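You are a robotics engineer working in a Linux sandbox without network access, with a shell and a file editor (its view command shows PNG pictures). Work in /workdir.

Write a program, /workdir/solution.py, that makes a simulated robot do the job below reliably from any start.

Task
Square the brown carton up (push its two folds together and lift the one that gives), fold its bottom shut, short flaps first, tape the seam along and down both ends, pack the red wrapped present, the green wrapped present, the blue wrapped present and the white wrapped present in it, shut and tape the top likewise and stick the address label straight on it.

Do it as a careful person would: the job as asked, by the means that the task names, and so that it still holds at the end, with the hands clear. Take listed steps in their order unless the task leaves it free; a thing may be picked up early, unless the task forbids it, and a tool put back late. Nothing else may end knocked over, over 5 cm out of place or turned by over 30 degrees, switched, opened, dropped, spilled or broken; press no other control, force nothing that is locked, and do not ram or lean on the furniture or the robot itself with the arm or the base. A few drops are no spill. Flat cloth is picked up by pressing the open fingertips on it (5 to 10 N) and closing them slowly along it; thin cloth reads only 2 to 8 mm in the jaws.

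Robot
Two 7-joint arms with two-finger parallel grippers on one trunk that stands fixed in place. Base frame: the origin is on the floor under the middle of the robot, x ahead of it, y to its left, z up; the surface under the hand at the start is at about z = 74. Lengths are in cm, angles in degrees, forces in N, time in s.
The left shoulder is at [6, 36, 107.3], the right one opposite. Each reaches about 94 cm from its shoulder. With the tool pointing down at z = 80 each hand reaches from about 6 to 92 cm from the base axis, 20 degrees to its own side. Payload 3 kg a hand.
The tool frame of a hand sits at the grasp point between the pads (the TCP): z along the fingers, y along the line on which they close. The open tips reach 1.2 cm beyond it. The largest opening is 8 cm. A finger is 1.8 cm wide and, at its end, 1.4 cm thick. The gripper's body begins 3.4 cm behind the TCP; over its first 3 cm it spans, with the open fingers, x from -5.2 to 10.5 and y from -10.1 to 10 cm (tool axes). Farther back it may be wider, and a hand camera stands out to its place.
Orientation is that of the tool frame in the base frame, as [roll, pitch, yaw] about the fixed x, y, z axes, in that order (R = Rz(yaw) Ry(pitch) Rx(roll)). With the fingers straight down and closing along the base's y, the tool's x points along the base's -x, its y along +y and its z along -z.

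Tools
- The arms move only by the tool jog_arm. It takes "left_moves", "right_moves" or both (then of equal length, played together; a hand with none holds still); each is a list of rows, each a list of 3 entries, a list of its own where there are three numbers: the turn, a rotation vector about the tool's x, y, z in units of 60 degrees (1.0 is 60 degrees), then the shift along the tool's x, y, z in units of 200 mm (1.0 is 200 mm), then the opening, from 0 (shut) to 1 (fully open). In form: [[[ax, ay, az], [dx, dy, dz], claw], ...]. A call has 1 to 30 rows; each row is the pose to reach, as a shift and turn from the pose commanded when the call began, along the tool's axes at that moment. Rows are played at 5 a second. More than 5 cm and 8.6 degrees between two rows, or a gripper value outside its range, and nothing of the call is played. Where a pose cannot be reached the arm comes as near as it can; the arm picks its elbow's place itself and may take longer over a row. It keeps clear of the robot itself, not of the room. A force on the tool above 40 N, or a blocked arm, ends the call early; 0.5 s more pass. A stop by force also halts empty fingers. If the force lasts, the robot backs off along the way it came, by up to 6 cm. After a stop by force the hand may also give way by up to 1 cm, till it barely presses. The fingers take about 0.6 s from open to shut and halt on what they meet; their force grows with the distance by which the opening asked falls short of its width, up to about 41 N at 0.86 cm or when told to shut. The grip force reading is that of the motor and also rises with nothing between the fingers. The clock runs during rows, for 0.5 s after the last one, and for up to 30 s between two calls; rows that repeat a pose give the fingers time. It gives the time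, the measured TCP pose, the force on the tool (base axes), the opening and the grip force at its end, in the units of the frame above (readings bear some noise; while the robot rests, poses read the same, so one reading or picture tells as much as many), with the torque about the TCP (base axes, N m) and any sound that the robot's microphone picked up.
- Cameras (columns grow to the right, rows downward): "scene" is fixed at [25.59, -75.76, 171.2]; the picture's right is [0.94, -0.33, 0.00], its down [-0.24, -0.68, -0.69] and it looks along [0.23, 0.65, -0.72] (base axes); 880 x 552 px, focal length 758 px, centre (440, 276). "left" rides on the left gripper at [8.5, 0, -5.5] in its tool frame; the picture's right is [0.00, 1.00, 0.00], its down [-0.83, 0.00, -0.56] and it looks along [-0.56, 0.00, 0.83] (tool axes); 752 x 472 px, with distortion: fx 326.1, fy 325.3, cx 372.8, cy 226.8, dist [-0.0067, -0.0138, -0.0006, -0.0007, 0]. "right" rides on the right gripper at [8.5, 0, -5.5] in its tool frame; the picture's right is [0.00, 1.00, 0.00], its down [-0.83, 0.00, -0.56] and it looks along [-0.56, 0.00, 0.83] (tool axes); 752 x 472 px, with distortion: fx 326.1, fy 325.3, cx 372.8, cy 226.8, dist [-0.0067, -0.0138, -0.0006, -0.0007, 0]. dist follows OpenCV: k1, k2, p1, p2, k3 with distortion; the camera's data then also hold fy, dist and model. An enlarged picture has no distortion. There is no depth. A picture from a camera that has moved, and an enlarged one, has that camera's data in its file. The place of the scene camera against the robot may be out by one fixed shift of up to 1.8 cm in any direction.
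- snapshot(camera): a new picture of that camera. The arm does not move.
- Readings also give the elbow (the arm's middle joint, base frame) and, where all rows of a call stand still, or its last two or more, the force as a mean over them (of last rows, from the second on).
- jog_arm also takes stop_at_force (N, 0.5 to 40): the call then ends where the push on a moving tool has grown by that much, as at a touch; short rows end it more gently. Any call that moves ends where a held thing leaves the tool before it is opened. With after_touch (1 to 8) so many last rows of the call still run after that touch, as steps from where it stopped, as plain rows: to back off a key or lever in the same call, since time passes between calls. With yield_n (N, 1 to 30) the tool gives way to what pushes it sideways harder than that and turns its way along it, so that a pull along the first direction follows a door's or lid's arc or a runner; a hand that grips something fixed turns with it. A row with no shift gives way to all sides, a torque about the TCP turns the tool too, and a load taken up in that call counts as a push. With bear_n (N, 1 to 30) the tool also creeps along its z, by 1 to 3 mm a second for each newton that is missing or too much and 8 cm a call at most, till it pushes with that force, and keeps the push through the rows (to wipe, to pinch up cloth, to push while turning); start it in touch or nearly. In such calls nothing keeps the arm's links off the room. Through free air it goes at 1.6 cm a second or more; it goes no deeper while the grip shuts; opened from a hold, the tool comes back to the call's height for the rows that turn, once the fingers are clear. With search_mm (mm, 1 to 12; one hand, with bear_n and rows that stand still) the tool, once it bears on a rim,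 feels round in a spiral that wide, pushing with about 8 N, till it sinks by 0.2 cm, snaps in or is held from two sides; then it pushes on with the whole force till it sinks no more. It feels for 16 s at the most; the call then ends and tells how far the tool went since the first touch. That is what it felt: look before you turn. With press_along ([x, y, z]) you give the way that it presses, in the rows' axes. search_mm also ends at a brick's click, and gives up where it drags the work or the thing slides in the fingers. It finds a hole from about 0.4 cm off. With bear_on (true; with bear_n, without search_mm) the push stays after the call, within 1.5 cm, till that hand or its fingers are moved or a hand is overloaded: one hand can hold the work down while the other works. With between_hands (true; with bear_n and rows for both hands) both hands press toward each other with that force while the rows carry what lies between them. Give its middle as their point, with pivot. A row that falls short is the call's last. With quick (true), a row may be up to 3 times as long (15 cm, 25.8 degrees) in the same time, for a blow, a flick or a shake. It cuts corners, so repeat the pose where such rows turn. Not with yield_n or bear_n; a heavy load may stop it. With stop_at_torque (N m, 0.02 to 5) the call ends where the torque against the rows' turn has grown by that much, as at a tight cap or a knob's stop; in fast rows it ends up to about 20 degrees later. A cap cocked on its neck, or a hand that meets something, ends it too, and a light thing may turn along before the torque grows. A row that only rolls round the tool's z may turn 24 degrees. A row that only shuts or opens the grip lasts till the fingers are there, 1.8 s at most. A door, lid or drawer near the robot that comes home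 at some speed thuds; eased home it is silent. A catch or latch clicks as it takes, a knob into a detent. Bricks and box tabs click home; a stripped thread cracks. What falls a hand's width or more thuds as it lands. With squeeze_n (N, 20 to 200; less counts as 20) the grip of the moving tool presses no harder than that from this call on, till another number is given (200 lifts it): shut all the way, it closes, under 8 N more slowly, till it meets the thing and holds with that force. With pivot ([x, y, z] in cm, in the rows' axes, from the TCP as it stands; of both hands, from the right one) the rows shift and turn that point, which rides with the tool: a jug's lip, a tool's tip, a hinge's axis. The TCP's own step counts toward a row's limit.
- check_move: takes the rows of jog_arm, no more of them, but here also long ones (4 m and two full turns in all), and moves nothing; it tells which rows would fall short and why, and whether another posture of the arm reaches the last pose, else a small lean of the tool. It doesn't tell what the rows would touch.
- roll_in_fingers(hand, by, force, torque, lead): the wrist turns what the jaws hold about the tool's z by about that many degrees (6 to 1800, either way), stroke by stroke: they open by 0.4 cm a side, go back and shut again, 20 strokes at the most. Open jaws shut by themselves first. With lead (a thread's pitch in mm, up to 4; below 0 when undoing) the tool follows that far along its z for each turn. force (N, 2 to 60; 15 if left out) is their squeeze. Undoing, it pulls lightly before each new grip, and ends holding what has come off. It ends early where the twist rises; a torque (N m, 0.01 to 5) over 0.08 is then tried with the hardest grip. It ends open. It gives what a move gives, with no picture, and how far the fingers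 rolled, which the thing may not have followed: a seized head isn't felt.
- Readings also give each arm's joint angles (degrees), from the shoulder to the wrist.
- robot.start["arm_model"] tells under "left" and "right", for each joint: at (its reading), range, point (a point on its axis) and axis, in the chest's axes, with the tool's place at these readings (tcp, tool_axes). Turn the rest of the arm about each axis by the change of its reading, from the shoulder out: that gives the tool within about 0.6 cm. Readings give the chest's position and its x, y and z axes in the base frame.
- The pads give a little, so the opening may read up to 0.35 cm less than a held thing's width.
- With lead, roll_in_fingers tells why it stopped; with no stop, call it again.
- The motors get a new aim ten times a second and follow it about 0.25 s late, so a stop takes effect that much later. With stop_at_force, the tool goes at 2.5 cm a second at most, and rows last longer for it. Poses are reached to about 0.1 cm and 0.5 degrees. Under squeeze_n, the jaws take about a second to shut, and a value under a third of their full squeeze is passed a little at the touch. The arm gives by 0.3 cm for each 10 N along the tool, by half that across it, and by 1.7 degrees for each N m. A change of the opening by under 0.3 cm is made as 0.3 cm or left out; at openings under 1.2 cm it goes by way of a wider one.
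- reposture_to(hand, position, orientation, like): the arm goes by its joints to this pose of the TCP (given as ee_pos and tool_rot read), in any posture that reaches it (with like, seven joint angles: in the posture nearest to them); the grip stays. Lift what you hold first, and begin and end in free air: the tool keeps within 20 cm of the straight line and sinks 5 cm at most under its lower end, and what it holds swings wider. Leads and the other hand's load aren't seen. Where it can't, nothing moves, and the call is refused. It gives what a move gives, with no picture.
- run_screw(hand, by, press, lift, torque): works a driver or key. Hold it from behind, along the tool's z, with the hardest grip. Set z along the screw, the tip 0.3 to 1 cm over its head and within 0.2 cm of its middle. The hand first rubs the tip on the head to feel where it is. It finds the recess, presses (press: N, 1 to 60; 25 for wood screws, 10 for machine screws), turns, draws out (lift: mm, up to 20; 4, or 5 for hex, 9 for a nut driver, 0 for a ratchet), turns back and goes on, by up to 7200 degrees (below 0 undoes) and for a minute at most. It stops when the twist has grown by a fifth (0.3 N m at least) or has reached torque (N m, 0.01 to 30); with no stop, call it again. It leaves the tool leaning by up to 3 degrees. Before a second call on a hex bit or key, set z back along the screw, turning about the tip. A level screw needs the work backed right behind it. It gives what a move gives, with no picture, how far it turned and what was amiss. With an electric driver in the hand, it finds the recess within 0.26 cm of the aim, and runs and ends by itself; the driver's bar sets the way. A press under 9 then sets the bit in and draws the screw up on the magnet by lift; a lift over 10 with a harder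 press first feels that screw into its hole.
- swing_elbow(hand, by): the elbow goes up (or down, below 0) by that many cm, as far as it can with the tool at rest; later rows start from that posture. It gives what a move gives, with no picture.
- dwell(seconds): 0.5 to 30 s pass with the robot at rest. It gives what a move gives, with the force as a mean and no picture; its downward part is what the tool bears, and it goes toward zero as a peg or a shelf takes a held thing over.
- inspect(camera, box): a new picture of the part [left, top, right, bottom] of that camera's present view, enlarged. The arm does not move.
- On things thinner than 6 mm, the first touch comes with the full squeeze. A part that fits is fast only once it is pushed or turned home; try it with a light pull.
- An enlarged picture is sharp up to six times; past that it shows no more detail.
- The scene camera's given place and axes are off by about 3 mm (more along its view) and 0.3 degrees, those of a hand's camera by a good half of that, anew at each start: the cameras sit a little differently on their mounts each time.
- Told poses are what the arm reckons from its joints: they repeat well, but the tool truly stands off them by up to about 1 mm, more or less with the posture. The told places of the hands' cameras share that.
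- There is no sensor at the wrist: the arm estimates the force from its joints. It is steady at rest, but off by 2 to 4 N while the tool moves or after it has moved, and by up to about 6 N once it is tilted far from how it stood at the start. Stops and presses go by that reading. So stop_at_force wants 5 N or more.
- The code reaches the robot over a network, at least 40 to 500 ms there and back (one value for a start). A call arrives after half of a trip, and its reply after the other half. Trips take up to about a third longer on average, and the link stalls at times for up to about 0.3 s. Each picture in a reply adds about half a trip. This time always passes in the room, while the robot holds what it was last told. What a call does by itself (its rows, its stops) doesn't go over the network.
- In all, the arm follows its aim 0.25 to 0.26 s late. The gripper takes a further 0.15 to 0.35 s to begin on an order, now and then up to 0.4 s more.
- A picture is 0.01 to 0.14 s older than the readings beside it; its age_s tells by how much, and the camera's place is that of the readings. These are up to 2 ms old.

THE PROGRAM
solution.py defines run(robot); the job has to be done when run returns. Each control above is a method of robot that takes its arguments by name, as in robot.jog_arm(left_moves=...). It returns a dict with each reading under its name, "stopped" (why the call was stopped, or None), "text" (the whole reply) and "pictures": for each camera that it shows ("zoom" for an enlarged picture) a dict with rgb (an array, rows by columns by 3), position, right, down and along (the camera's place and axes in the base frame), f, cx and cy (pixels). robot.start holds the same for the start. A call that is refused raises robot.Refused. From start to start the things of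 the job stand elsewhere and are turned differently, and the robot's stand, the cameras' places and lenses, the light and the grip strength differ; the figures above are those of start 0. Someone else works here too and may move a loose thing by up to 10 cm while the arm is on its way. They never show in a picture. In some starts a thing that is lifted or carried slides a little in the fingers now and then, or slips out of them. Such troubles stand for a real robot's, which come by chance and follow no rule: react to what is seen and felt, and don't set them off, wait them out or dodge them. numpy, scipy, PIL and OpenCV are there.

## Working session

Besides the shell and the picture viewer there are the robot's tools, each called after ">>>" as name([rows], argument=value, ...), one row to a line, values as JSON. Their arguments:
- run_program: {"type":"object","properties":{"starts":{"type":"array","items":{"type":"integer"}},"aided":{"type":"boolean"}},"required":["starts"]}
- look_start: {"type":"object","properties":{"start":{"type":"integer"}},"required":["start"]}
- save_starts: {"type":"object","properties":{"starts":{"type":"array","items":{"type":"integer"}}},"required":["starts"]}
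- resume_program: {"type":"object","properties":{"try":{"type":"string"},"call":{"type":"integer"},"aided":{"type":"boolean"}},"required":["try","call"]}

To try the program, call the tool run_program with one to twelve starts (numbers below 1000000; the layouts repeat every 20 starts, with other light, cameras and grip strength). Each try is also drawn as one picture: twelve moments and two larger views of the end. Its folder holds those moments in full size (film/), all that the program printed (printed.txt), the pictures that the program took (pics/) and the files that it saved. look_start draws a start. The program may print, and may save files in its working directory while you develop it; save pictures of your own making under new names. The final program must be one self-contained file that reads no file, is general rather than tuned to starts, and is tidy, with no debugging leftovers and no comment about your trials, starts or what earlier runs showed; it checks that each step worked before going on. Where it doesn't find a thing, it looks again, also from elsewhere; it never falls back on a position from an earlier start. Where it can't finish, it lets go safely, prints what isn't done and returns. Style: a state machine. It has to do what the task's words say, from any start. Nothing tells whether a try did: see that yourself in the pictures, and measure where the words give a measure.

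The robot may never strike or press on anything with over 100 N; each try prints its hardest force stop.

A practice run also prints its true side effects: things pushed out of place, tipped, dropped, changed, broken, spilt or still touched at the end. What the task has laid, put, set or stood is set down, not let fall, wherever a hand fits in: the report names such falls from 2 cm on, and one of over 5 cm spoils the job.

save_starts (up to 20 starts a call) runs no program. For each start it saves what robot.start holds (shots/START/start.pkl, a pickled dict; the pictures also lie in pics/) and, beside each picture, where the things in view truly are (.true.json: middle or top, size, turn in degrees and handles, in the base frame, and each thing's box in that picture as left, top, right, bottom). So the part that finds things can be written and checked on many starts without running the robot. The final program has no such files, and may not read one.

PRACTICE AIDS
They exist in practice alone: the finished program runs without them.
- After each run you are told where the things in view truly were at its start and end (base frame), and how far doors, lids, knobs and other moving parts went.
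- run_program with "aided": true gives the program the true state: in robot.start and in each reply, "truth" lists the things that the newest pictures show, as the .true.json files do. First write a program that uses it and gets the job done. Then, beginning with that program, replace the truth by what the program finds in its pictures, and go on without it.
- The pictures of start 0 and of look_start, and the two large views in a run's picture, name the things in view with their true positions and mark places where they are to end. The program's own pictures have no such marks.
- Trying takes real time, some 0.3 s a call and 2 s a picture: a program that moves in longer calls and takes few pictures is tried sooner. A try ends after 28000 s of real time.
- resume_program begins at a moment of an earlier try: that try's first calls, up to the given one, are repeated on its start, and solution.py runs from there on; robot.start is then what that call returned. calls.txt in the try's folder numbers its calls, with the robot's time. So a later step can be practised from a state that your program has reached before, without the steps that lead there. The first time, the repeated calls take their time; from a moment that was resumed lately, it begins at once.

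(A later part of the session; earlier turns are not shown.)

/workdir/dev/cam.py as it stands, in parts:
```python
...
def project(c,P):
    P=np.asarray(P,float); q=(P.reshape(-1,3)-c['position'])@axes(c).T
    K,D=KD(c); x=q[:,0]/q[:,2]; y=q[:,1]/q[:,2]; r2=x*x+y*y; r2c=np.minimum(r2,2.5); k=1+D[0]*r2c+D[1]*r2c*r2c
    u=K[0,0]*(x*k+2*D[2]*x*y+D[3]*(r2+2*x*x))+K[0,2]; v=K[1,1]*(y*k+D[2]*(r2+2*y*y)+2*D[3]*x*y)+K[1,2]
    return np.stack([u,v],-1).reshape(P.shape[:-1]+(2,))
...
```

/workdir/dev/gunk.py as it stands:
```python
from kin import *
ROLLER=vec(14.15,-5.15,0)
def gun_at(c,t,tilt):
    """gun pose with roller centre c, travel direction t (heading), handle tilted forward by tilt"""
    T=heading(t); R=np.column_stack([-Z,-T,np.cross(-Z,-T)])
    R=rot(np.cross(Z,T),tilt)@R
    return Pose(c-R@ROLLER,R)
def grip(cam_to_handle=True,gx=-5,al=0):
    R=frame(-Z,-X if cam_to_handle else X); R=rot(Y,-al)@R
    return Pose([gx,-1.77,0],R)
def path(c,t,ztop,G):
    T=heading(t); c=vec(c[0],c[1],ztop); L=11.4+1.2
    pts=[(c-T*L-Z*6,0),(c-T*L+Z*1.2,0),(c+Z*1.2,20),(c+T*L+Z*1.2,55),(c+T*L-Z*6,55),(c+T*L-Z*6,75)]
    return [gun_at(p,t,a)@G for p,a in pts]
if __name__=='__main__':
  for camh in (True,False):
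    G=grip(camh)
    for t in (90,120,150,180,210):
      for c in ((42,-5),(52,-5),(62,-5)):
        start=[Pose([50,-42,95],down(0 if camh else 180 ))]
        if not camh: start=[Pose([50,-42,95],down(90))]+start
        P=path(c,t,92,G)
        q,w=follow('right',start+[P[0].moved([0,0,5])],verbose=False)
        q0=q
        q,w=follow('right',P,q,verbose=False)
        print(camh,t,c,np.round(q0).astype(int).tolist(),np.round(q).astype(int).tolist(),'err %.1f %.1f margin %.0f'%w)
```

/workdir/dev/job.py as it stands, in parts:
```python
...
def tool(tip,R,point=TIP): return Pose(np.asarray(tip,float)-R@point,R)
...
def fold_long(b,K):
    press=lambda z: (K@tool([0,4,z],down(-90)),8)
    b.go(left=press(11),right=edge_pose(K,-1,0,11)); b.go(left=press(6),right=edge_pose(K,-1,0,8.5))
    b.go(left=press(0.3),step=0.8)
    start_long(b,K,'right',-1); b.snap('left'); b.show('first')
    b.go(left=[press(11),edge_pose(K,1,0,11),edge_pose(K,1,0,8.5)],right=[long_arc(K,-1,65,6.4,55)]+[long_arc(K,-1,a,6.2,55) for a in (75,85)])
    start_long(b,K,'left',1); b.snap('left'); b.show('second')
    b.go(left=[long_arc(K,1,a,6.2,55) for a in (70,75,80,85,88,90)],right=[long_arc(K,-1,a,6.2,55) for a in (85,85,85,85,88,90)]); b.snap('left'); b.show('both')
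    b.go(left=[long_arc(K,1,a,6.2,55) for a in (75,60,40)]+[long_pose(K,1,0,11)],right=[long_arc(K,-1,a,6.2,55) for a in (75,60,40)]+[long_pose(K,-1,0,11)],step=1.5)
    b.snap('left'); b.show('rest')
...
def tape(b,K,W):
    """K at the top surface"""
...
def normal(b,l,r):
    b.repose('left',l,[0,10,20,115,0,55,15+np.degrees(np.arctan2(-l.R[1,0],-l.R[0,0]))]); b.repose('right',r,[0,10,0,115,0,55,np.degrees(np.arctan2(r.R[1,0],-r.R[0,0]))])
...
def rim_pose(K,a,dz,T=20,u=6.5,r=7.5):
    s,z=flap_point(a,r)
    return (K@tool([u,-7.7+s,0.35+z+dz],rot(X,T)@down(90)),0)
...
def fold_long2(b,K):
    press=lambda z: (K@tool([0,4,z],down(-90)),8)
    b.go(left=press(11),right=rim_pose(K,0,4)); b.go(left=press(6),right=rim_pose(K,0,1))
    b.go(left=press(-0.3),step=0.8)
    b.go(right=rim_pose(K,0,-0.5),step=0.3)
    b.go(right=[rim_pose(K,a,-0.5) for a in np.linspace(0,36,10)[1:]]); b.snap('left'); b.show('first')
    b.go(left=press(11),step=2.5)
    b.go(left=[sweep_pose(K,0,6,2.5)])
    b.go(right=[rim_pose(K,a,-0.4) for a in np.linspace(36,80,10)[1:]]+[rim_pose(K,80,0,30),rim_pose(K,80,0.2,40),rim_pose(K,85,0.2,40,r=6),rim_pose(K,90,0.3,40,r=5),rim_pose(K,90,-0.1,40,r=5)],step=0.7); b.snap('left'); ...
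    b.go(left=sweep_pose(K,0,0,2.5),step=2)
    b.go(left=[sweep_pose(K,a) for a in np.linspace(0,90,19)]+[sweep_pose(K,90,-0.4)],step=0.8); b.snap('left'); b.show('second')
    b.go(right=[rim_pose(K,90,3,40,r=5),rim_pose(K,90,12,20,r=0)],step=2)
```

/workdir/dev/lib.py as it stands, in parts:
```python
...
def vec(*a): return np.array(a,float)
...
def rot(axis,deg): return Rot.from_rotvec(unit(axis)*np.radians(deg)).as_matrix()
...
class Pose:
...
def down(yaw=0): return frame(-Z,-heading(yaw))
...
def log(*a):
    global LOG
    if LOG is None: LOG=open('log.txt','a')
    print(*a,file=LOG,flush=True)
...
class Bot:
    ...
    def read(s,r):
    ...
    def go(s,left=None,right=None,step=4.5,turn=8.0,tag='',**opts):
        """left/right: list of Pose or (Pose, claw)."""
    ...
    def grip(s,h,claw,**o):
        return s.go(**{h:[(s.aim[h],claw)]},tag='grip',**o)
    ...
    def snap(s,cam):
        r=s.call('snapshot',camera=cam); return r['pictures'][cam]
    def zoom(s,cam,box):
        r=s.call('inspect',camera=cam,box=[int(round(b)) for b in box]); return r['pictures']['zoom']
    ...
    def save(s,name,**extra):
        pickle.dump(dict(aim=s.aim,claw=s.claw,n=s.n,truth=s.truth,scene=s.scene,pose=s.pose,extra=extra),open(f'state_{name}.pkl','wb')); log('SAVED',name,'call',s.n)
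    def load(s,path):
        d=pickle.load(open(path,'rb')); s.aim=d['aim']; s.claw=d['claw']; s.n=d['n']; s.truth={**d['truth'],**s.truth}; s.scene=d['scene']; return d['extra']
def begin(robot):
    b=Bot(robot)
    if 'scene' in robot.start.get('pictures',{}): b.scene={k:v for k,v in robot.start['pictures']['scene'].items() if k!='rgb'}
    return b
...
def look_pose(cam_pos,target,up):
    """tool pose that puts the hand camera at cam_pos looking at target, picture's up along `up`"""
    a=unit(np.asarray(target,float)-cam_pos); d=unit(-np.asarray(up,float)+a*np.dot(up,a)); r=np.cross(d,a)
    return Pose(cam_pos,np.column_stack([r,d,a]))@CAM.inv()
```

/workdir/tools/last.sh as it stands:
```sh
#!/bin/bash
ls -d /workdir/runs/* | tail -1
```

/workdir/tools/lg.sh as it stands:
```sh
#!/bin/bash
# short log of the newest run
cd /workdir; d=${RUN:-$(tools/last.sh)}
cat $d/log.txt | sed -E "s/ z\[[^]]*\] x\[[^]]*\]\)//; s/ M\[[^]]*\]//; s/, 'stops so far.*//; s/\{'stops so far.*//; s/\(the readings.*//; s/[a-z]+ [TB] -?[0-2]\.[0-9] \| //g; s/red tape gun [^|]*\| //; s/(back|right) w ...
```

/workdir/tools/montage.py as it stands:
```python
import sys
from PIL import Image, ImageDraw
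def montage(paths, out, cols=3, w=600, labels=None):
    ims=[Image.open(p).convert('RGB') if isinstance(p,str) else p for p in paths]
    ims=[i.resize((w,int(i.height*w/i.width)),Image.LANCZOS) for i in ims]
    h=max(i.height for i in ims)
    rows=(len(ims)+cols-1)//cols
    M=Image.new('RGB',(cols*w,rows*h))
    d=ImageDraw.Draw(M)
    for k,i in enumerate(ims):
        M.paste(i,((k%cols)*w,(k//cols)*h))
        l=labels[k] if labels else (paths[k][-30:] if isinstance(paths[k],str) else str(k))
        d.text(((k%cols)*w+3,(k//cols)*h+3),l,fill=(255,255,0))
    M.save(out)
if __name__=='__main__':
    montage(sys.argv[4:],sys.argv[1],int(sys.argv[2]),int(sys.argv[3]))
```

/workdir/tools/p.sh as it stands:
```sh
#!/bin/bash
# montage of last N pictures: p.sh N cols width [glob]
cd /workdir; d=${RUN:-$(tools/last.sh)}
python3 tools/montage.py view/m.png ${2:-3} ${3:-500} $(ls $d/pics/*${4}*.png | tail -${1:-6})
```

```bash
cd /workdir; cut -c1-330 runs/036_start10/log.txt | tail -14; python3 - <<'EOF'
import json,glob,collections
S=collections.defaultdict(set)
for s in range(20):
    for f in glob.glob(f'shots/{s}/pics/*.true.json'):
        d=json.load(open(f))
        for t in (d if isinstance(d,list) else d.get('things',d)):
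            if 'size' in t: S[t['name']].add((tuple(t['size']),tuple(t.get('foot_top_z',()))))
for k,v in S.items(): print(k,len(v),list(v)[:4])
EOF
cat dev/kin.py
```

```text
    l P([55.88, -7.15, 96.09] z[-0.01, -0.0, -1.0] x[-0.26, 0.97, 0.0]) err [-0.03, 0.04, -0.06] 0.4 F[-1.0, 3.0, 0.1] M[-0.3, 0.01, -0.03] o8.0 g0.1 q[12, 30, 34, 99, -19, 57, -23]
    r P([65.41, -17.45, 96.95] z[-0.09, 0.33, -0.94] x[0.25, -0.91, -0.34]) err [0.03, -0.06, 0.02] 0.4 F[0.2, -1.5, -0.7] M[0.02, -0.09, -0.12] o0.0 g26.1 q[1, 20, 13, 108, 19, 55, -104]
#287 t=460.1  {'stops so far': '1, the hardest at 60 N'}
    l P([56.0, -7.17, 91.12] z[-0.0, -0.0, -1.0] x[-0.26, 0.97, -0.0]) err [0.09, 0.02, -0.03] 0.3 F[-1.3, -1.3, 0.9] M[0.13, -0.09, 0.1] o8.0 g0.1 q[13, 34, 32, 100, -22, 52, -21]
    r P([65.41, -17.36, 93.9] z[-0.09, 0.33, -0.94] x[0.24, -0.91, -0.34]) err [0.03, 0.03, -0.03] 0.3 F[0.1, 0.4, -0.5] M[-0.08, -0.27, 0.08] o0.0 g26.3 q[1, 23, 13, 109, 20, 51, -105]
#288 t=462.4  {'stops so far': '1, the hardest at 60 N'}
    l P([55.92, -7.22, 84.96] z[-0.0, -0.0, -1.0] x[-0.26, 0.97, -0.0]) err [0.01, -0.03, 0.11] 0.2 F[0.4, 1.5, 4.8] M[0.1, -0.11, 0.11] o7.96 g0.1 q[15, 40, 29, 101, -25, 46, -19]
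#289 t=464.0  {'stops so far': '1, the hardest at 60 N'}
    r P([65.38, -17.46, 92.96] z[-0.09, 0.33, -0.94] x[0.25, -0.91, -0.34]) err [0.0, -0.07, 0.53] 0.2 F[-2.4, 0.4, 8.5] M[-0.11, 0.07, 0.18] o0.0 g26.7 q[1, 24, 13, 110, 20, 50, -105]
#290 t=467.5  {'stops so far': '1, the hardest at 60 N'}
    r P([64.24, -12.98, 91.36] z[-0.09, 0.33, -0.94] x[0.25, -0.91, -0.34]) err [0.01, 0.12, 0.25] 0.2 F[-2.3, 0.0, 5.6] M[0.07, -0.12, -0.05] o0.0 g26.7 q[-30, 37, 51, 111, -11, 45, -82]
  [291] truth first: red tape gun [63.3, -43.1, 76.9] y9.0 t0 | back T 38.9 | front T -6.9 | left T 92.7 | right T 93.2 | back wall 92.3 | right wall 87.7 | left wall 87.7 | back B 89.9 | left B 89.7 | brown carton [54.7, -3.7, 79.3] y15.0 t90
#292 t=468.6  {'left hand out of reach, approached as far as the arm can': 'row 1 (row 1: the arm would meet the other arm; short by 1.6 cm and 0.0 degrees)', 'stops so far': '1, the hardest at 60 N'}
    l P([55.9, -7.18, 85.56] z[-0.01, -0.0, -1.0] x[-0.26, 0.97, -0.0]) err [-0.01, 0.01, -10.59] 0.4 F[-1.4, -2.0, 0.0] M[0.22, -0.05, 0.04] o8.0 g0.0 q[15, 39, 29, 101, -24, 47, -20]
wrapped present 4 [((5.0, 5.0, 3.8), (74.8, 78.6)), ((7.0, 4.4, 3.4), (74.8, 78.2)), ((6.6, 4.0, 2.8), (74.8, 77.6)), ((5.6, 4.6, 3.2), (74.8, 78.0))]
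brown carton inside 1 [((20.8, 13.8), ())]
address label 1 [((7.6, 11.4, 0.0), (81.4, 81.6))]
present board 1 [((19.0, 17.0, 0.8), (74.0, 74.8))]
label feeder 1 [((12.0, 11.8, 7.5), (74.0, 81.5))]
brown carton 1 [((22.0, 10.1, 0.4), (74.0, 74.3))]
carton leaflet 1 [((42.0, 19.3, 26.5), (74.0, 100.5))]
from lib import *
import pickle
M=pickle.load(open('/workdir/shots/0/start.pkl','rb'))['arm_model']
CH=vec(0,0,107.28)
def rod(a,t):
    K=np.array([[0,-a[2],a[1]],[a[2],0,-a[0]],[-a[1],a[0],0]]); return np.eye(3)+np.sin(t)*K+(1-np.cos(t))*K@K
def fk(h,q):
    m=M[h]; R=np.eye(3); p=np.zeros(3); A=[];P=[]
    for i in range(7):
        a=unit(m['axis'][i]); c=np.array(m['point'][i]); A.append(R@a); P.append(R@c+p+CH)
        Q=rod(a,np.radians(q[i]-m['at'][i])); p=p+R@(c-Q@c); R=R@Q
    return Pose(R@np.array(m['tcp'])+p+CH,R@np.array(m['tool_axes']).T),np.array(A),np.array(P)
def ik(h,T,q,it=60,pull=0.0):
    q=np.array(q,float); lo,hi=np.array(M[h]['range']).T; mid=(lo+hi)/2; half=(hi-lo)/2
    for k in range(it):
        F,A,P=fk(h,q); e=np.r_[(T.p-F.p)/20,np.radians(rotvec(T.R@F.R.T))]
        if np.abs(e).max()<2e-4 and k>2: break
        J=np.vstack([np.cross(A,F.p-P).T/20,A.T])
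        u=(q-mid)/half; w=1/(1+ 30*np.abs(u)**8); Jw=J*w
        Ji=Jw.T@np.linalg.inv(Jw@J.T+1e-4*np.eye(6))
        g=-0.05*np.sign(u)*np.abs(u)**7*(k<it-15)
        d=Ji@e+(np.eye(7)-Ji@J)@g; d*=min(1,0.25/max(np.abs(d).max(),1e-9))
        q=np.clip(q+np.degrees(d),lo,hi)
    F,_,P=fk(h,q); return q,F.gap(T),np.min(np.minimum(q-lo,hi-q)),P
def follow(h,poses,q=None,verbose=True):
    q=np.array(M[h]['at']) if q is None else q; cur=fk(h,q)[0]; worst=(0,0,999)
    for T in poses:
        d,a=cur.gap(T); n=int(max(1,d/5,a/10)); w=[0,0,999]
        for k in range(1,n+1):
            q,g,m,P=ik(h,cur.toward(T,k/n),q); w=[max(w[0],g[0]),max(w[1],g[1]),min(w[2],m)]
        cur=T; worst=(max(worst[0],w[0]),max(worst[1],w[1]),min(worst[2],w[2]))
        if verbose: print(h[0],T,np.round(q).astype(int).tolist(),'err %.1f %.1f margin %.0f'%tuple(w),'elbow',P[3].round().tolist(),'wrist',P[5].round().tolist())
    return q,worst
```

```bash
cd /workdir; python3 - <<'EOF'
s=open('dev/job.py').read()
s=s.replace("b.go(right=[rim_pose(K,a,-0.5) for a in np.linspace(0,36,10)[1:]])","b.go(right=[rim_pose(K,a,-0.5,20+a/3) for a in np.linspace(0,32,9)[1:]])")
s=s.replace("[rim_pose(K,a,-0.4) for a in np.linspace(36,80,10)[1:]]+[rim_pose(K,80,0,30),","[rim_pose(K,a,-0.4,30) for a in np.linspace(32,80,11)[1:]]+[")
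s=s.replace("press=lambda z: (K@tool([0,4,z],down(-90)),8)\n    b.go(left=press(11),right=rim_pose","press=lambda z: (K@tool([0,4.3,z],down(-90)),8)\n    b.go(left=press(11),right=rim_pose")
open('dev/job.py','w').write(s)
EOF
```

```text
(no output)
```

>>> resume_program(try="035_start10", call=285, aided=true)

```text
start 10: the program ran to its end; ended at 557 s after 46 calls; force stops 0; side effects: none; picture: runs/037_start10/film.png
truly, at the start (base frame, cm): brown carton middle [61.5, -6.0, 74.2], turned -90.0 degrees; wrapped present middle [60.8, 24.4, 76.5], turned -83.0 degrees; brown carton inside top [57.0, -6.0, 81.8], turned -90.0 degrees; wrapped present middle [61.4, 14.4, 76.7], turned -90.0 degrees; wrapped present middle [52.4, 23.8, 76.2], turned -88.0 degrees; wrapped present middle [53.0, 13.8, 76.4], turned -81.0 degrees; address label middle [75.4, 19.5, 81.5], turned -90.0 degrees; brown carton back bottom flap middle [52.6, -21.0, 75.1], turned to 0.0 degrees (shut 90.0, open 0.0); brown carton front bottom flap middle [52.6, -6.0, 74.2], turned to 0.0 degrees (shut 90.0, open 0.0); brown carton right bottom flap middle [53.0, -24.5, 74.4], turned to -0.0 degrees (shut 90.0, open 0.0); brown carton left bottom flap middle [53.0, -2.5, 74.8], turned to 0.0 degrees (shut 90.0, open 0.0); brown carton back wall middle [61.5, -21.0, 75.1], turned to 178.0 degrees (shut 90.0, open 0.0); present board middle [56.9, 19.1, 74.4], turned -86.0 degrees; brown carton right wall middle [61.5, -24.5, 74.4], turned to 2.0 degrees (shut 90.0, open 0.0); brown carton left wall middle [61.5, -2.5, 74.8], turned to 2.0 degrees (shut 90.0, open 0.0); brown carton back top flap middle [70.4, -21.0, 75.1], turned to 0.0 degrees (shut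 90.0, open 0.0)
truly, at the end (base frame, cm): brown carton middle [55.8, -4.6, 79.2], turned 12.0 degrees; address label middle [75.4, 19.5, 81.5], turned -90.0 degrees; brown carton left top flap middle [50.3, -13.4, 83.9], turned to 90.0 degrees (shut 90.0, open 0.0); brown carton left wall middle [46.6, -14.3, 79.2], turned to 87.7 degrees (shut 90.0, open 0.0); brown carton front top flap middle [56.5, -8.3, 84.3], turned to 90.3 degrees (shut 90.0, open 0.0); brown carton back top flap middle [58.6, -15.8, 84.3], turned to 90.3 degrees (shut 90.0, open 0.0); red tape gun middle [63.4, -43.1, 76.9], turned 9.0 degrees; brown carton back wall middle [59.4, -19.5, 79.2], turned to 92.3 degrees (shut 90.0, open 0.0); brown carton front bottom flap middle [56.5, -8.3, 74.2], turned to 90.0 degrees (shut 90.0, open 0.0); brown carton right top flap middle [64.8, -10.7, 83.9], turned to 90.0 degrees (shut 90.0, open 0.0); brown carton back bottom flap middle [58.6, -15.8, 74.2], turned to 90.0 degrees (shut 90.0, open 0.0); brown carton right wall middle [68.5, -9.8, 79.2], turned to 87.7 degrees (shut 90.0, open 0.0); present board middle [56.9, 19.1, 74.4], turned -86.0 degrees
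truly, parts that move: brown carton back bottom flap turns from 90 (shut) to 0 (open) degrees: 0 at the start, 0 to 90 on the way, 90 at the end; brown carton front bottom flap turns from 90 (shut) to 0 (open) degrees: 0 at the start, 0 to 90 on the way, 90 at the end; brown carton right bottom flap turns from 90 (shut) to 0 (open) degrees: -0 at the start, -0 to 89.7 on the way, 89.7 at the end; brown carton left bottom flap turns from 90 (shut) to 0 (open) degrees: 0 at the start, 0 to 89.7 on the way, 89.7 at the end; brown carton back wall turns from 90 (shut) to 0 (open) degrees: 178 at the start, 92.3 to 178 on the way, 92.3 at the end; brown carton right wall turns from 90 (shut) to 0 (open) degrees: 2 at the start, 2 to 87.7 on the way, 87.7 at the end; brown carton left wall turns from 90 (shut) to 0 (open) degrees: 2 at the start, 2 to 87.7 on the way, 87.7 at the end; brown carton back top flap turns from 90 (shut) to 0 (open) degrees: 0 at the start, -0.1 to 90.3 on the way, 90.3 at the end
```

```bash
cd /workdir; W=230 tools/lg.sh | sed -E 's/left wall [0-9.]* \| //; s/[a-z]+ B [0-9.]* \| //g' | grep -v grip; tools/p.sh 4 2 700
```

```text
    l P([55.88,-6.92,96.15] err [0.04,-0.02,0.0] 0.2 F[-1.0,3.0,0.1] o8.0 g0.0 q[12,30,34,100,-19,57,-23]
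    r P([65.36,-17.4,96.98] err [-0.02,-0.01,0.05] 0.3 F[1.0,-1.6,-0.6] o0.0 g26.5 q[1,20,13,109,19,54,-104]
    l P([55.88,-6.9,91.15] err [0.04,-0.0,0.0] 0.2 F[-1.7,-1.3,1.1] o8.0 g0.1 q[13,34,32,101,-21,52,-21]
    r P([65.38,-17.42,93.91] err [0.0,-0.03,-0.02] 0.3 F[-0.3,1.1,-0.2] o0.0 g25.9 q[1,22,13,110,20,50,-104]
    l P([55.84,-6.91,85.0] err [0.0,-0.01,0.15] 0.2 F[0.3,1.6,4.3] o7.96 g0.1 q[15,39,28,101,-25,46,-19]
    r P([65.35,-17.44,92.94] err [-0.03,-0.05,0.51] 0.3 F[-2.0,0.1,8.2] o0.0 g26.8 q[1,23,13,110,20,49,-105]
    r P([64.38,-13.64,91.43] err [-0.02,0.08,0.13] 0.1 F[1.9,-0.3,2.6] o0.0 g26.9 q[-2,27,18,110,30,50,-112]
  [291] truth first: back T 35.3 | front T -6.9 | left T 92.6 | right T 93.0 | C [54.7,-3.7,79.3] y15.0 t90
    l P([55.92,-6.87,96.22] err [0.08,0.03,0.07] 0.2 F[-0.4,0.4,-2.0] o8.0 g0.0 q[12,29,33,100,-18,57,-23]
    l P([50.1,-6.24,97.75] err [0.06,0.04,0.06] 0.2 F[0.2,-0.4,-0.6] o8.0 g0.1 q[30,14,17,117,-25,45,79]
    r P([64.08,-12.43,85.95] err [-0.05,0.29,0.63] 0.3 F[-2.9,4.5,11.9] o0.0 g26.8 q[-5,35,21,108,39,49,-122]
  [295] truth anchored: back T 90.3 | front T -6.9 | left T 90.0 | right T 90.0 | C [55.7,-4.5,79.3] y11.0 t90
    l P([50.03,-6.24,91.71] err [-0.01,0.04,0.02] 0.1 F[-0.9,1.5,2.6] o8.0 g0.1 q[31,20,15,118,-30,38,83]
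    l P([51.83,-13.17,85.85] err [-0.01,-0.18,0.36] 0.3 F[0.9,-1.3,5.2] o4.49 g0.0 q[36,36,15,102,-35,41,88]
  [298] truth second: back T 90.3 | front T 90.0 | left T 90.0 | right T 90.0 | C [55.6,-4.6,79.3] y12.0 t90
    r P([65.29,-17.2,97.57] err [-0.04,0.0,-0.06] 0.2 F[2.0,-2.9,-1.2] o0.0 g26.5 q[0,20,14,108,19,55,-103]
    r P([49.93,-41.98,105.0] err [-0.07,0.02,0.0] 0.1 F[2.0,-0.1,-2.0] o0.0 g26.2 q[-12,-16,4,140,2,57,-9]
  [301] truth : back T 89.9 | front T 89.9 | left T 89.7 | right T 89.7 | C [55.6,-4.6,79.2] y12.0 t90
[ 57.45 -12.1   79.25] 12.0
SAVED u call 302
    r P([58.67,-45.7,88.9] err [0.03,-0.07,0.0] 0.2 F[0.8,-0.1,-0.8] o6.04 g0.1 q[-13,14,3,130,-1,36,-19]
    r P([58.65,-45.58,76.92] err [0.01,0.05,0.02] 0.2 F[-1.1,-0.2,0.3] o6.04 g0.0 q[-12,30,2,128,-2,22,-18]
    r P([58.64,-45.61,76.93] err [0.0,0.02,0.03] 0.1 F[-1.9,-0.5,0.0] o2.18 g33.6 q[-12,30,2,128,-2,22,-18]
    r P([58.67,-45.62,104.94] err [0.03,0.01,0.04] 0.7 F[0.3,-1.5,-7.4] o2.18 g34.1 q[-13,0,3,122,0,59,-19]
    r P([74.98,-8.44,111.72] err [0.04,-0.06,0.02] 0.3 F[1.5,-1.2,-7.1] o2.18 g33.7 q[-6,44,17,73,77,90,64]
    r P([74.43,-8.45,98.67] err [-0.02,0.04,-0.03] 0.1 F[0.9,-0.7,-6.1] o2.18 g34.0 q[-5,54,16,74,75,88,54]
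   roller [13.99  0.05 -5.03]
#309 t=505.1  {'heard': 'rip'
    r P([72.49,-8.89,98.73] err [0.09,0.03,0.03] 1.6 F[7.1,0.7,-7.4] o2.18 g34.0 q[-7,50,16,80,75,88,50]
   roller [ 1.253e+01  1.000e-02 -5.060e+00]
#310 t=507.8  {'heard': 'rip'
    r P([72.5,-8.92,103.54] err [0.1,0.0,0.14] 1.3 F[4.2,0.5,-8.3] o2.18 g33.6 q[-7,45,17,82,76,88,54]
   roller [12.44  0.   -0.23]
#311 t=512.8  {'heard': 'rip,rip,rip'
    r P([62.73,-10.94,104.84] err [0.02,0.04,0.39] 0.2 F[5.0,0.0,2.9] o2.18 g34.8 q[-12,28,18,107,79,90,47]
   roller [1.96 0.05 1.15]
    l P([51.89,-12.91,91.54] err [0.05,0.08,0.05] 0.3 F[-0.8,2.1,-0.6] o4.52 g0.0 q[34,30,17,103,-31,46,85]
    l P([57.64,0.6,98.42] err [0.01,0.03,0.06] 0.1 F[-2.5,-0.2,-0.5] o4.52 g0.1 q[-26,28,61,117,-11,39,-54]
#314 t=523.2  {'heard': 'rip,rip,rip,rip'
    r P([48.96,-13.88,104.82] err [0.02,0.03,0.34] 0.8 F[3.3,-1.2,2.8] o2.18 g34.0 q[-17,8,18,135,80,94,17]
#315 t=527.9  {'heard': 'rip,rip,rip'
    r P([36.74,-16.55,102.31] err [-0.05,-0.06,0.17] 0.6 F[2.5,-0.2,-0.4] o2.18 g34.5 q[-18,-6,15,156,77,99,-13]
   roller [-11.29  -0.05   1.02]
  [316] truth : back T 90.3 | front T 90.3 | left T 90.0 | right T 90.0 | C [55.6,-4.6,79.2] y12.0 t90
    l P([61.45,-6.88,86.96] err [-0.02,0.08,-0.06] 0.2 F[-3.8,-2.2,1.2] o5.03 g0.0 q[-2,45,41,106,-20,22,-36]
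    l P([61.51,-7.01,85.9] err [0.04,-0.05,0.38] 0.3 F[-4.0,-0.9,6.3] o5.03 g0.7 q[-2,46,40,105,-20,21,-36]
#319 t=536.7  {'heard': 'rip,rip'
    r P([32.93,-17.25,93.97] err [-0.15,0.03,-0.03] 1.3 F[-1.5,-1.0,-5.1] o2.22 g33.9 q[-18,7,14,159,74,92,-37]
   roller [-12.35   0.09  -5.3 ]
#320 t=538.1  {'heard': 'snap,rip,snap'
    r P([37.33,-16.33,97.07] err [-0.14,0.02,0.04] 1.5 F[-7.6,-2.4,-6.0] o2.22 g34.2 q[-17,5,15,154,76,94,-13]
   roller [-1.25e+01  1.00e-02 -5.18e+00]
    r P([33.36,-17.18,97.86] err [0.02,0.04,0.04] 0.3 F[2.5,-1.3,-7.8] o2.22 g33.9 q[-18,-2,14,161,75,96,-10]
    r P([36.35,-35.23,110.87] err [0.01,-0.01,0.05] 0.3 F[1.0,0.1,-8.1] o2.22 g33.5 q[-31,-9,-3,144,53,120,4]
    l P([61.53,-6.87,95.99] err [0.06,0.09,-0.03] 0.1 F[-2.3,1.1,-2.0] o5.03 g0.0 q[-7,36,48,106,-15,31,-37]
    r P([58.65,-45.64,101.92] err [0.01,-0.01,0.02] 0.2 F[0.0,0.1,-4.7] o2.18 g33.9 q[-19,1,8,125,0,54,-19]
    r P([58.6,-45.62,78.9] err [-0.04,0.01,0.0] 0.1 F[2.1,-0.2,-3.4] o2.18 g34.1 q[-18,28,7,129,-8,24,-14]
    r P([58.62,-45.65,77.0] err [-0.02,-0.02,0.1] 0.9 F[0.7,-0.4,-1.1] o2.18 g33.7 q[-18,30,6,129,-8,20,-13]
    r P([58.65,-45.66,76.9] err [0.01,-0.03,0.0] 0.2 F[0.2,-0.3,-0.5] o6.01 g0.1 q[-17,31,6,128,-8,21,-13]
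    r P([58.59,-45.63,98.88] err [-0.05,0.0,-0.02] 0.1 F[0.1,-0.5,0.4] o6.01 g0.0 q[-20,3,10,127,-1,49,-19]
    l P([40.92,-12.33,93.66] err [-0.02,0.01,0.02] 0.3 F[-2.2,1.1,-0.4] o5.03 g0.0 q[27,18,29,121,-20,39,50]
  [331] truth : back T 90.3 | front T 90.3 | left T 90.0 | right T 90.0 | C [55.8,-4.6,79.2] y12.0 t90
[ 57.6  -12.05  79.2 ] 12.0
SAVED v call 331
```

View /workdir/view/m.png

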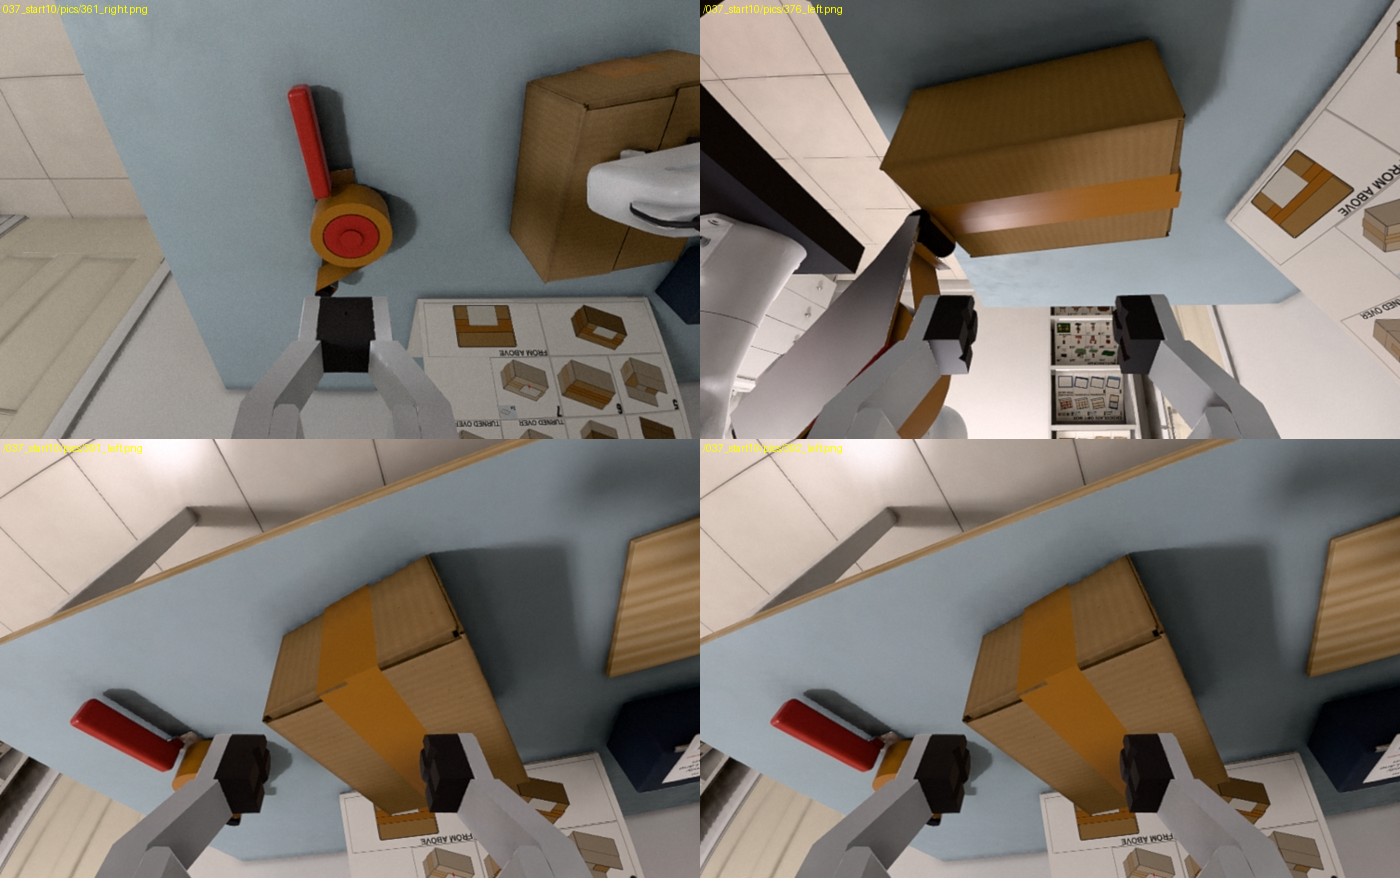

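```bash
cd /workdir
cat > solution.py <<'EOF'
import sys; sys.path.insert(0,'/workdir/dev')
from job import *
def run(robot):
    b=begin(robot); e=b.load('/workdir/runs/037_start10/state_v.pkl'); K=e['K']
    b.go(left=Pose([50,0,105],down(0))); b.go(left=Pose([55,20,105],down(0)))
    normal(b,Pose([55,20,105],down(0)),Pose([50,-42,105],down(0)))
    L=vec(73,19.5,81)
    b.go(left=look_pose(L+vec(-14,0,16),L,-Z)); b.snap('left')
    b.go(left=[Pose([60,30,100],down(-45)),look_pose(L+vec(-6,22,7),L+vec(0,0,4),-Z)]); b.snap('left'); b.zoom('left',[226,150,526,340])
    b.go(left=[Pose([55,30,100],down(-45)),Pose([55,20,100],down(0))]); b.save('w',K=K)
EOF
```

```text
(no output)
```

>>> resume_program(try="037_start10", call=331, aided=true)

```text
start 10: the program ran to its end; ended at 574 s after 10 calls; force stops 0; side effects: none; picture: runs/038_start10/film.png
truly, at the start (base frame, cm): brown carton middle [61.5, -6.0, 74.2], turned -90.0 degrees; wrapped present middle [60.8, 24.4, 76.5], turned -83.0 degrees; brown carton inside top [57.0, -6.0, 81.8], turned -90.0 degrees; wrapped present middle [61.4, 14.4, 76.7], turned -90.0 degrees; wrapped present middle [52.4, 23.8, 76.2], turned -88.0 degrees; wrapped present middle [53.0, 13.8, 76.4], turned -81.0 degrees; address label middle [75.4, 19.5, 81.5], turned -90.0 degrees; brown carton back bottom flap middle [52.6, -21.0, 75.1], turned to 0.0 degrees (shut 90.0, open 0.0); brown carton front bottom flap middle [52.6, -6.0, 74.2], turned to 0.0 degrees (shut 90.0, open 0.0); brown carton right bottom flap middle [53.0, -24.5, 74.4], turned to -0.0 degrees (shut 90.0, open 0.0); brown carton left bottom flap middle [53.0, -2.5, 74.8], turned to 0.0 degrees (shut 90.0, open 0.0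); brown carton back wall middle [61.5, -21.0, 75.1], turned to 178.0 degrees (shut 90.0, open 0.0); present board middle [56.9, 19.1, 74.4], turned -86.0 degrees; brown carton right wall middle [61.5, -24.5, 74.4], turned to 2.0 degrees (shut 90.0, open 0.0); brown carton left wall middle [61.5, -2.5, 74.8], turned to 2.0 degrees (shut 90.0, open 0.0); brown carton back top flap middle [70.4, -21.0, 75.1], turned to 0.0 degrees (shut 90.0, open 0.0)
truly, at the end (base frame, cm): brown carton middle [55.8, -4.6, 79.2], turned 12.0 degrees; address label middle [75.4, 19.5, 81.5], turned -90.0 degrees; present board middle [56.9, 19.1, 74.4], turned -86.0 degrees; label feeder middle [78.0, 19.5, 77.7], turned -90.0 degrees; red tape gun middle [63.4, -43.1, 76.9], turned 9.0 degrees; brown carton front top flap middle [56.5, -8.3, 84.3], turned to 90.3 degrees (shut 90.0, open 0.0); brown carton back top flap middle [58.6, -15.8, 84.3], turned to 90.3 degrees (shut 90.0, open 0.0); brown carton back wall middle [59.4, -19.5, 79.2], turned to 92.3 degrees (shut 90.0, open 0.0); brown carton left top flap middle [50.3, -13.4, 83.9], turned to 90.0 degrees (shut 90.0, open 0.0); brown carton right top flap middle [64.8, -10.7, 83.9], turned to 90.0 degrees (shut 90.0, open 0.0); brown carton left wall middle [46.6, -14.3, 79.2], turned to 87.7 degrees (shut 90.0, open 0.0); brown carton front bottom flap middle [56.5, -8.3, 74.2], turned to 90.0 degrees (shut 90.0, open 0.0); brown carton right wall middle [68.5, -9.8, 79.2], turned to 87.7 degrees (shut 90.0, open 0.0)
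truly, parts that move: brown carton back bottom flap turns from 90 (shut) to 0 (open) degrees: 0 at the start, 0 to 90 on the way, 90 at the end; brown carton front bottom flap turns from 90 (shut) to 0 (open) degrees: 0 at the start, 0 to 90 on the way, 90 at the end; brown carton right bottom flap turns from 90 (shut) to 0 (open) degrees: -0 at the start, -0 to 89.7 on the way, 89.7 at the end; brown carton left bottom flap turns from 90 (shut) to 0 (open) degrees: 0 at the start, 0 to 89.7 on the way, 89.7 at the end; brown carton back wall turns from 90 (shut) to 0 (open) degrees: 178 at the start, 92.3 to 178 on the way, 92.3 at the end; brown carton right wall turns from 90 (shut) to 0 (open) degrees: 2 at the start, 2 to 87.7 on the way, 87.7 at the end; brown carton left wall turns from 90 (shut) to 0 (open) degrees: 2 at the start, 2 to 87.7 on the way, 87.7 at the end; brown carton back top flap turns from 90 (shut) to 0 (open) degrees: 0 at the start, -0.1 to 90.3 on the way, 90.3 at the end
```

```bash
cd /workdir; cat dev/cam.py; python3 - <<'EOF'
import sys; sys.path.insert(0,'dev')
import glob
fs=sorted(glob.glob('runs/038_start10/pics/*.png'))[-3:]
print(fs)
EOF
tools/p.sh 3 2 900
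```

```text
import numpy as np, json, cv2
from PIL import Image
def load(path):
    c=json.load(open(path.replace('.png','.json'))); c={k:(np.array(v) if isinstance(v,list) else v) for k,v in c.items()}
    c['rgb']=np.array(Image.open(path).convert('RGB')); return c
def KD(c): return np.array([[c['f'],0,c['cx']],[0,c.get('fy',c['f']),c['cy']],[0,0,1.]]), np.array(c.get('dist',np.zeros(5)),float)
def axes(c): return np.array([c['right'],c['down'],c['along']],float)
def project(c,P):
    P=np.asarray(P,float); q=(P.reshape(-1,3)-c['position'])@axes(c).T
    K,D=KD(c); x=q[:,0]/q[:,2]; y=q[:,1]/q[:,2]; r2=x*x+y*y; r2c=np.minimum(r2,2.5); k=1+D[0]*r2c+D[1]*r2c*r2c
    u=K[0,0]*(x*k+2*D[2]*x*y+D[3]*(r2+2*x*x))+K[0,2]; v=K[1,1]*(y*k+D[2]*(r2+2*y*y)+2*D[3]*x*y)+K[1,2]
    return np.stack([u,v],-1).reshape(P.shape[:-1]+(2,))
def rays(c,uv):
    K,D=KD(c); n=cv2.undistortPoints(np.asarray(uv,float).reshape(-1,1,2),K,D).reshape(-1,2)
    return np.c_[n,np.ones(len(n))]@axes(c)
def onplane(c,uv,p0,n=(0,0,1)):
    if np.isscalar(p0): p0=np.array([0,0,p0])
    r=rays(c,uv); n=np.array(n,float); t=((p0-c['position'])@n)/(r@n); return c['position']+r*t[:,None]
def rectify(c,o,ex,ey,rx,ry,res=20):
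    xs=np.arange(rx[0],rx[1],1/res); ys=np.arange(ry[1],ry[0],-1/res)
    G=np.asarray(o,float)+xs[None,:,None]*np.asarray(ex,float)+ys[:,None,None]*np.asarray(ey,float)
    uv=project(c,G).astype(np.float32); return cv2.remap(c['rgb'],uv[...,0],uv[...,1],cv2.INTER_CUBIC)
def grid(im,rx,ry,res,every=1,lab=2):
    im=im.copy(); ov=im.copy()
    for x in range(int(np.ceil(rx[0])),int(rx[1])+1):
        if x%every==0: u=int((x-rx[0])*res); cv2.line(ov,(u,0),(u,im.shape[0]),(0,255,255) if x%5==0 else (255,255,255),1)
    for y in range(int(np.ceil(ry[0])),int(ry[1])+1):
        if y%every==0: v=int((ry[1]-y)*res); cv2.line(ov,(0,v),(im.shape[1],v),(0,255,255) if y%5==0 else (255,255,255),1)
    im=cv2.addWeighted(im,.75,ov,.25,0)
    for x in range(int(np.ceil(rx[0])),int(rx[1])+1):
        if x%lab==0: cv2.putText(im,str(x),(int((x-rx[0])*res)+2,12),0,.4,(255,255,0),1)
    for y in range(int(np.ceil(ry[0])),int(ry[1])+1):
        if y%lab==0: cv2.putText(im,str(y),(2,int((ry[1]-y)*res)-2),0,.4,(255,255,0),1)
    return im
['runs/038_start10/pics/400_left.png', 'runs/038_start10/pics/402_left.png', 'runs/038_start10/pics/403_zoom.png']
```

View /workdir/view/m.png

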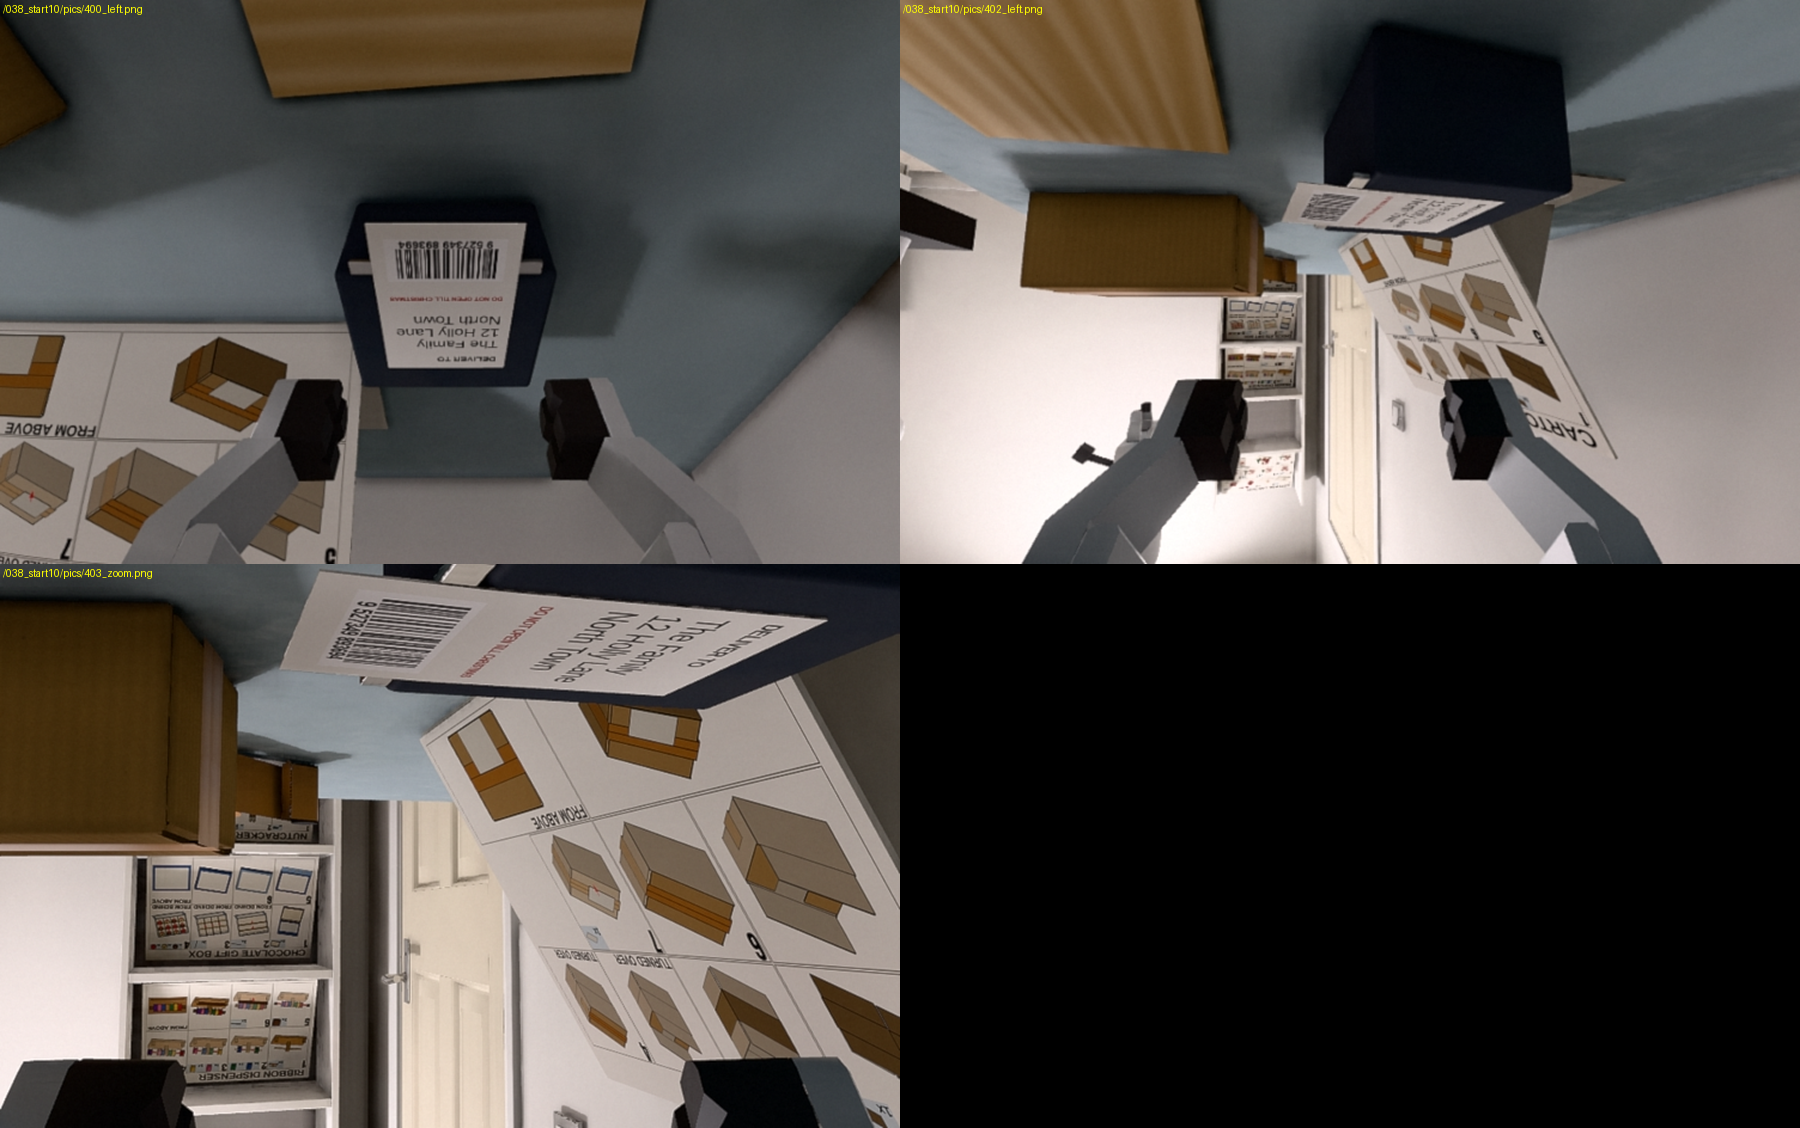

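```bash
cd /workdir
cat > solution.py <<'EOF'
import sys; sys.path.insert(0,'/workdir/dev')
from job import *
def run(robot):
    b=begin(robot); e=b.load('/workdir/runs/038_start10/state_w.pkl'); K=e['K']
    F=Pose([69.7,19.5,81.5],rot(Z,0))
    at=lambda x,z,p,c: (F@tool([x,0,z],rot(Y,p-90)@down(-90)),c)
    b.go(left=[Pose([58,20,100],down(-60)),at(0,10,50,4.5)],right=[Pose([60,-30,105],down(0)),look_pose(vec(72,-8,92),vec(73,19,88),-Z)])
    b.go(left=[at(0.5,3,50,4.5),at(0.7,0,50,4.5),at(1.3,0,50,4.5)],step=1)
    def see(t):
        p=b.snap('right'); import cam
        uv=cam.project(p,b.aim['left'].p+vec(4,0,0)); b.zoom('right',[uv[0]-120,uv[1]-75,uv[0]+120,uv[1]+75]); log(t,b.truth['address label'],b.truth.get('label feeder'))
    see('open'); b.grip('left',0); see('shut')
    b.go(left=at(1.5,2.5,45,0),step=0.5); see('2.5')
    b.go(left=at(2.5,6,40,0),step=0.5); see('6')
    b.go(left=at(3,12,40,0),step=0.8); see('12')
    b.go(left=at(1,15,20,0),step=0.8); see('15'); b.save('x',K=K)
EOF
```

```text
(no output)
```

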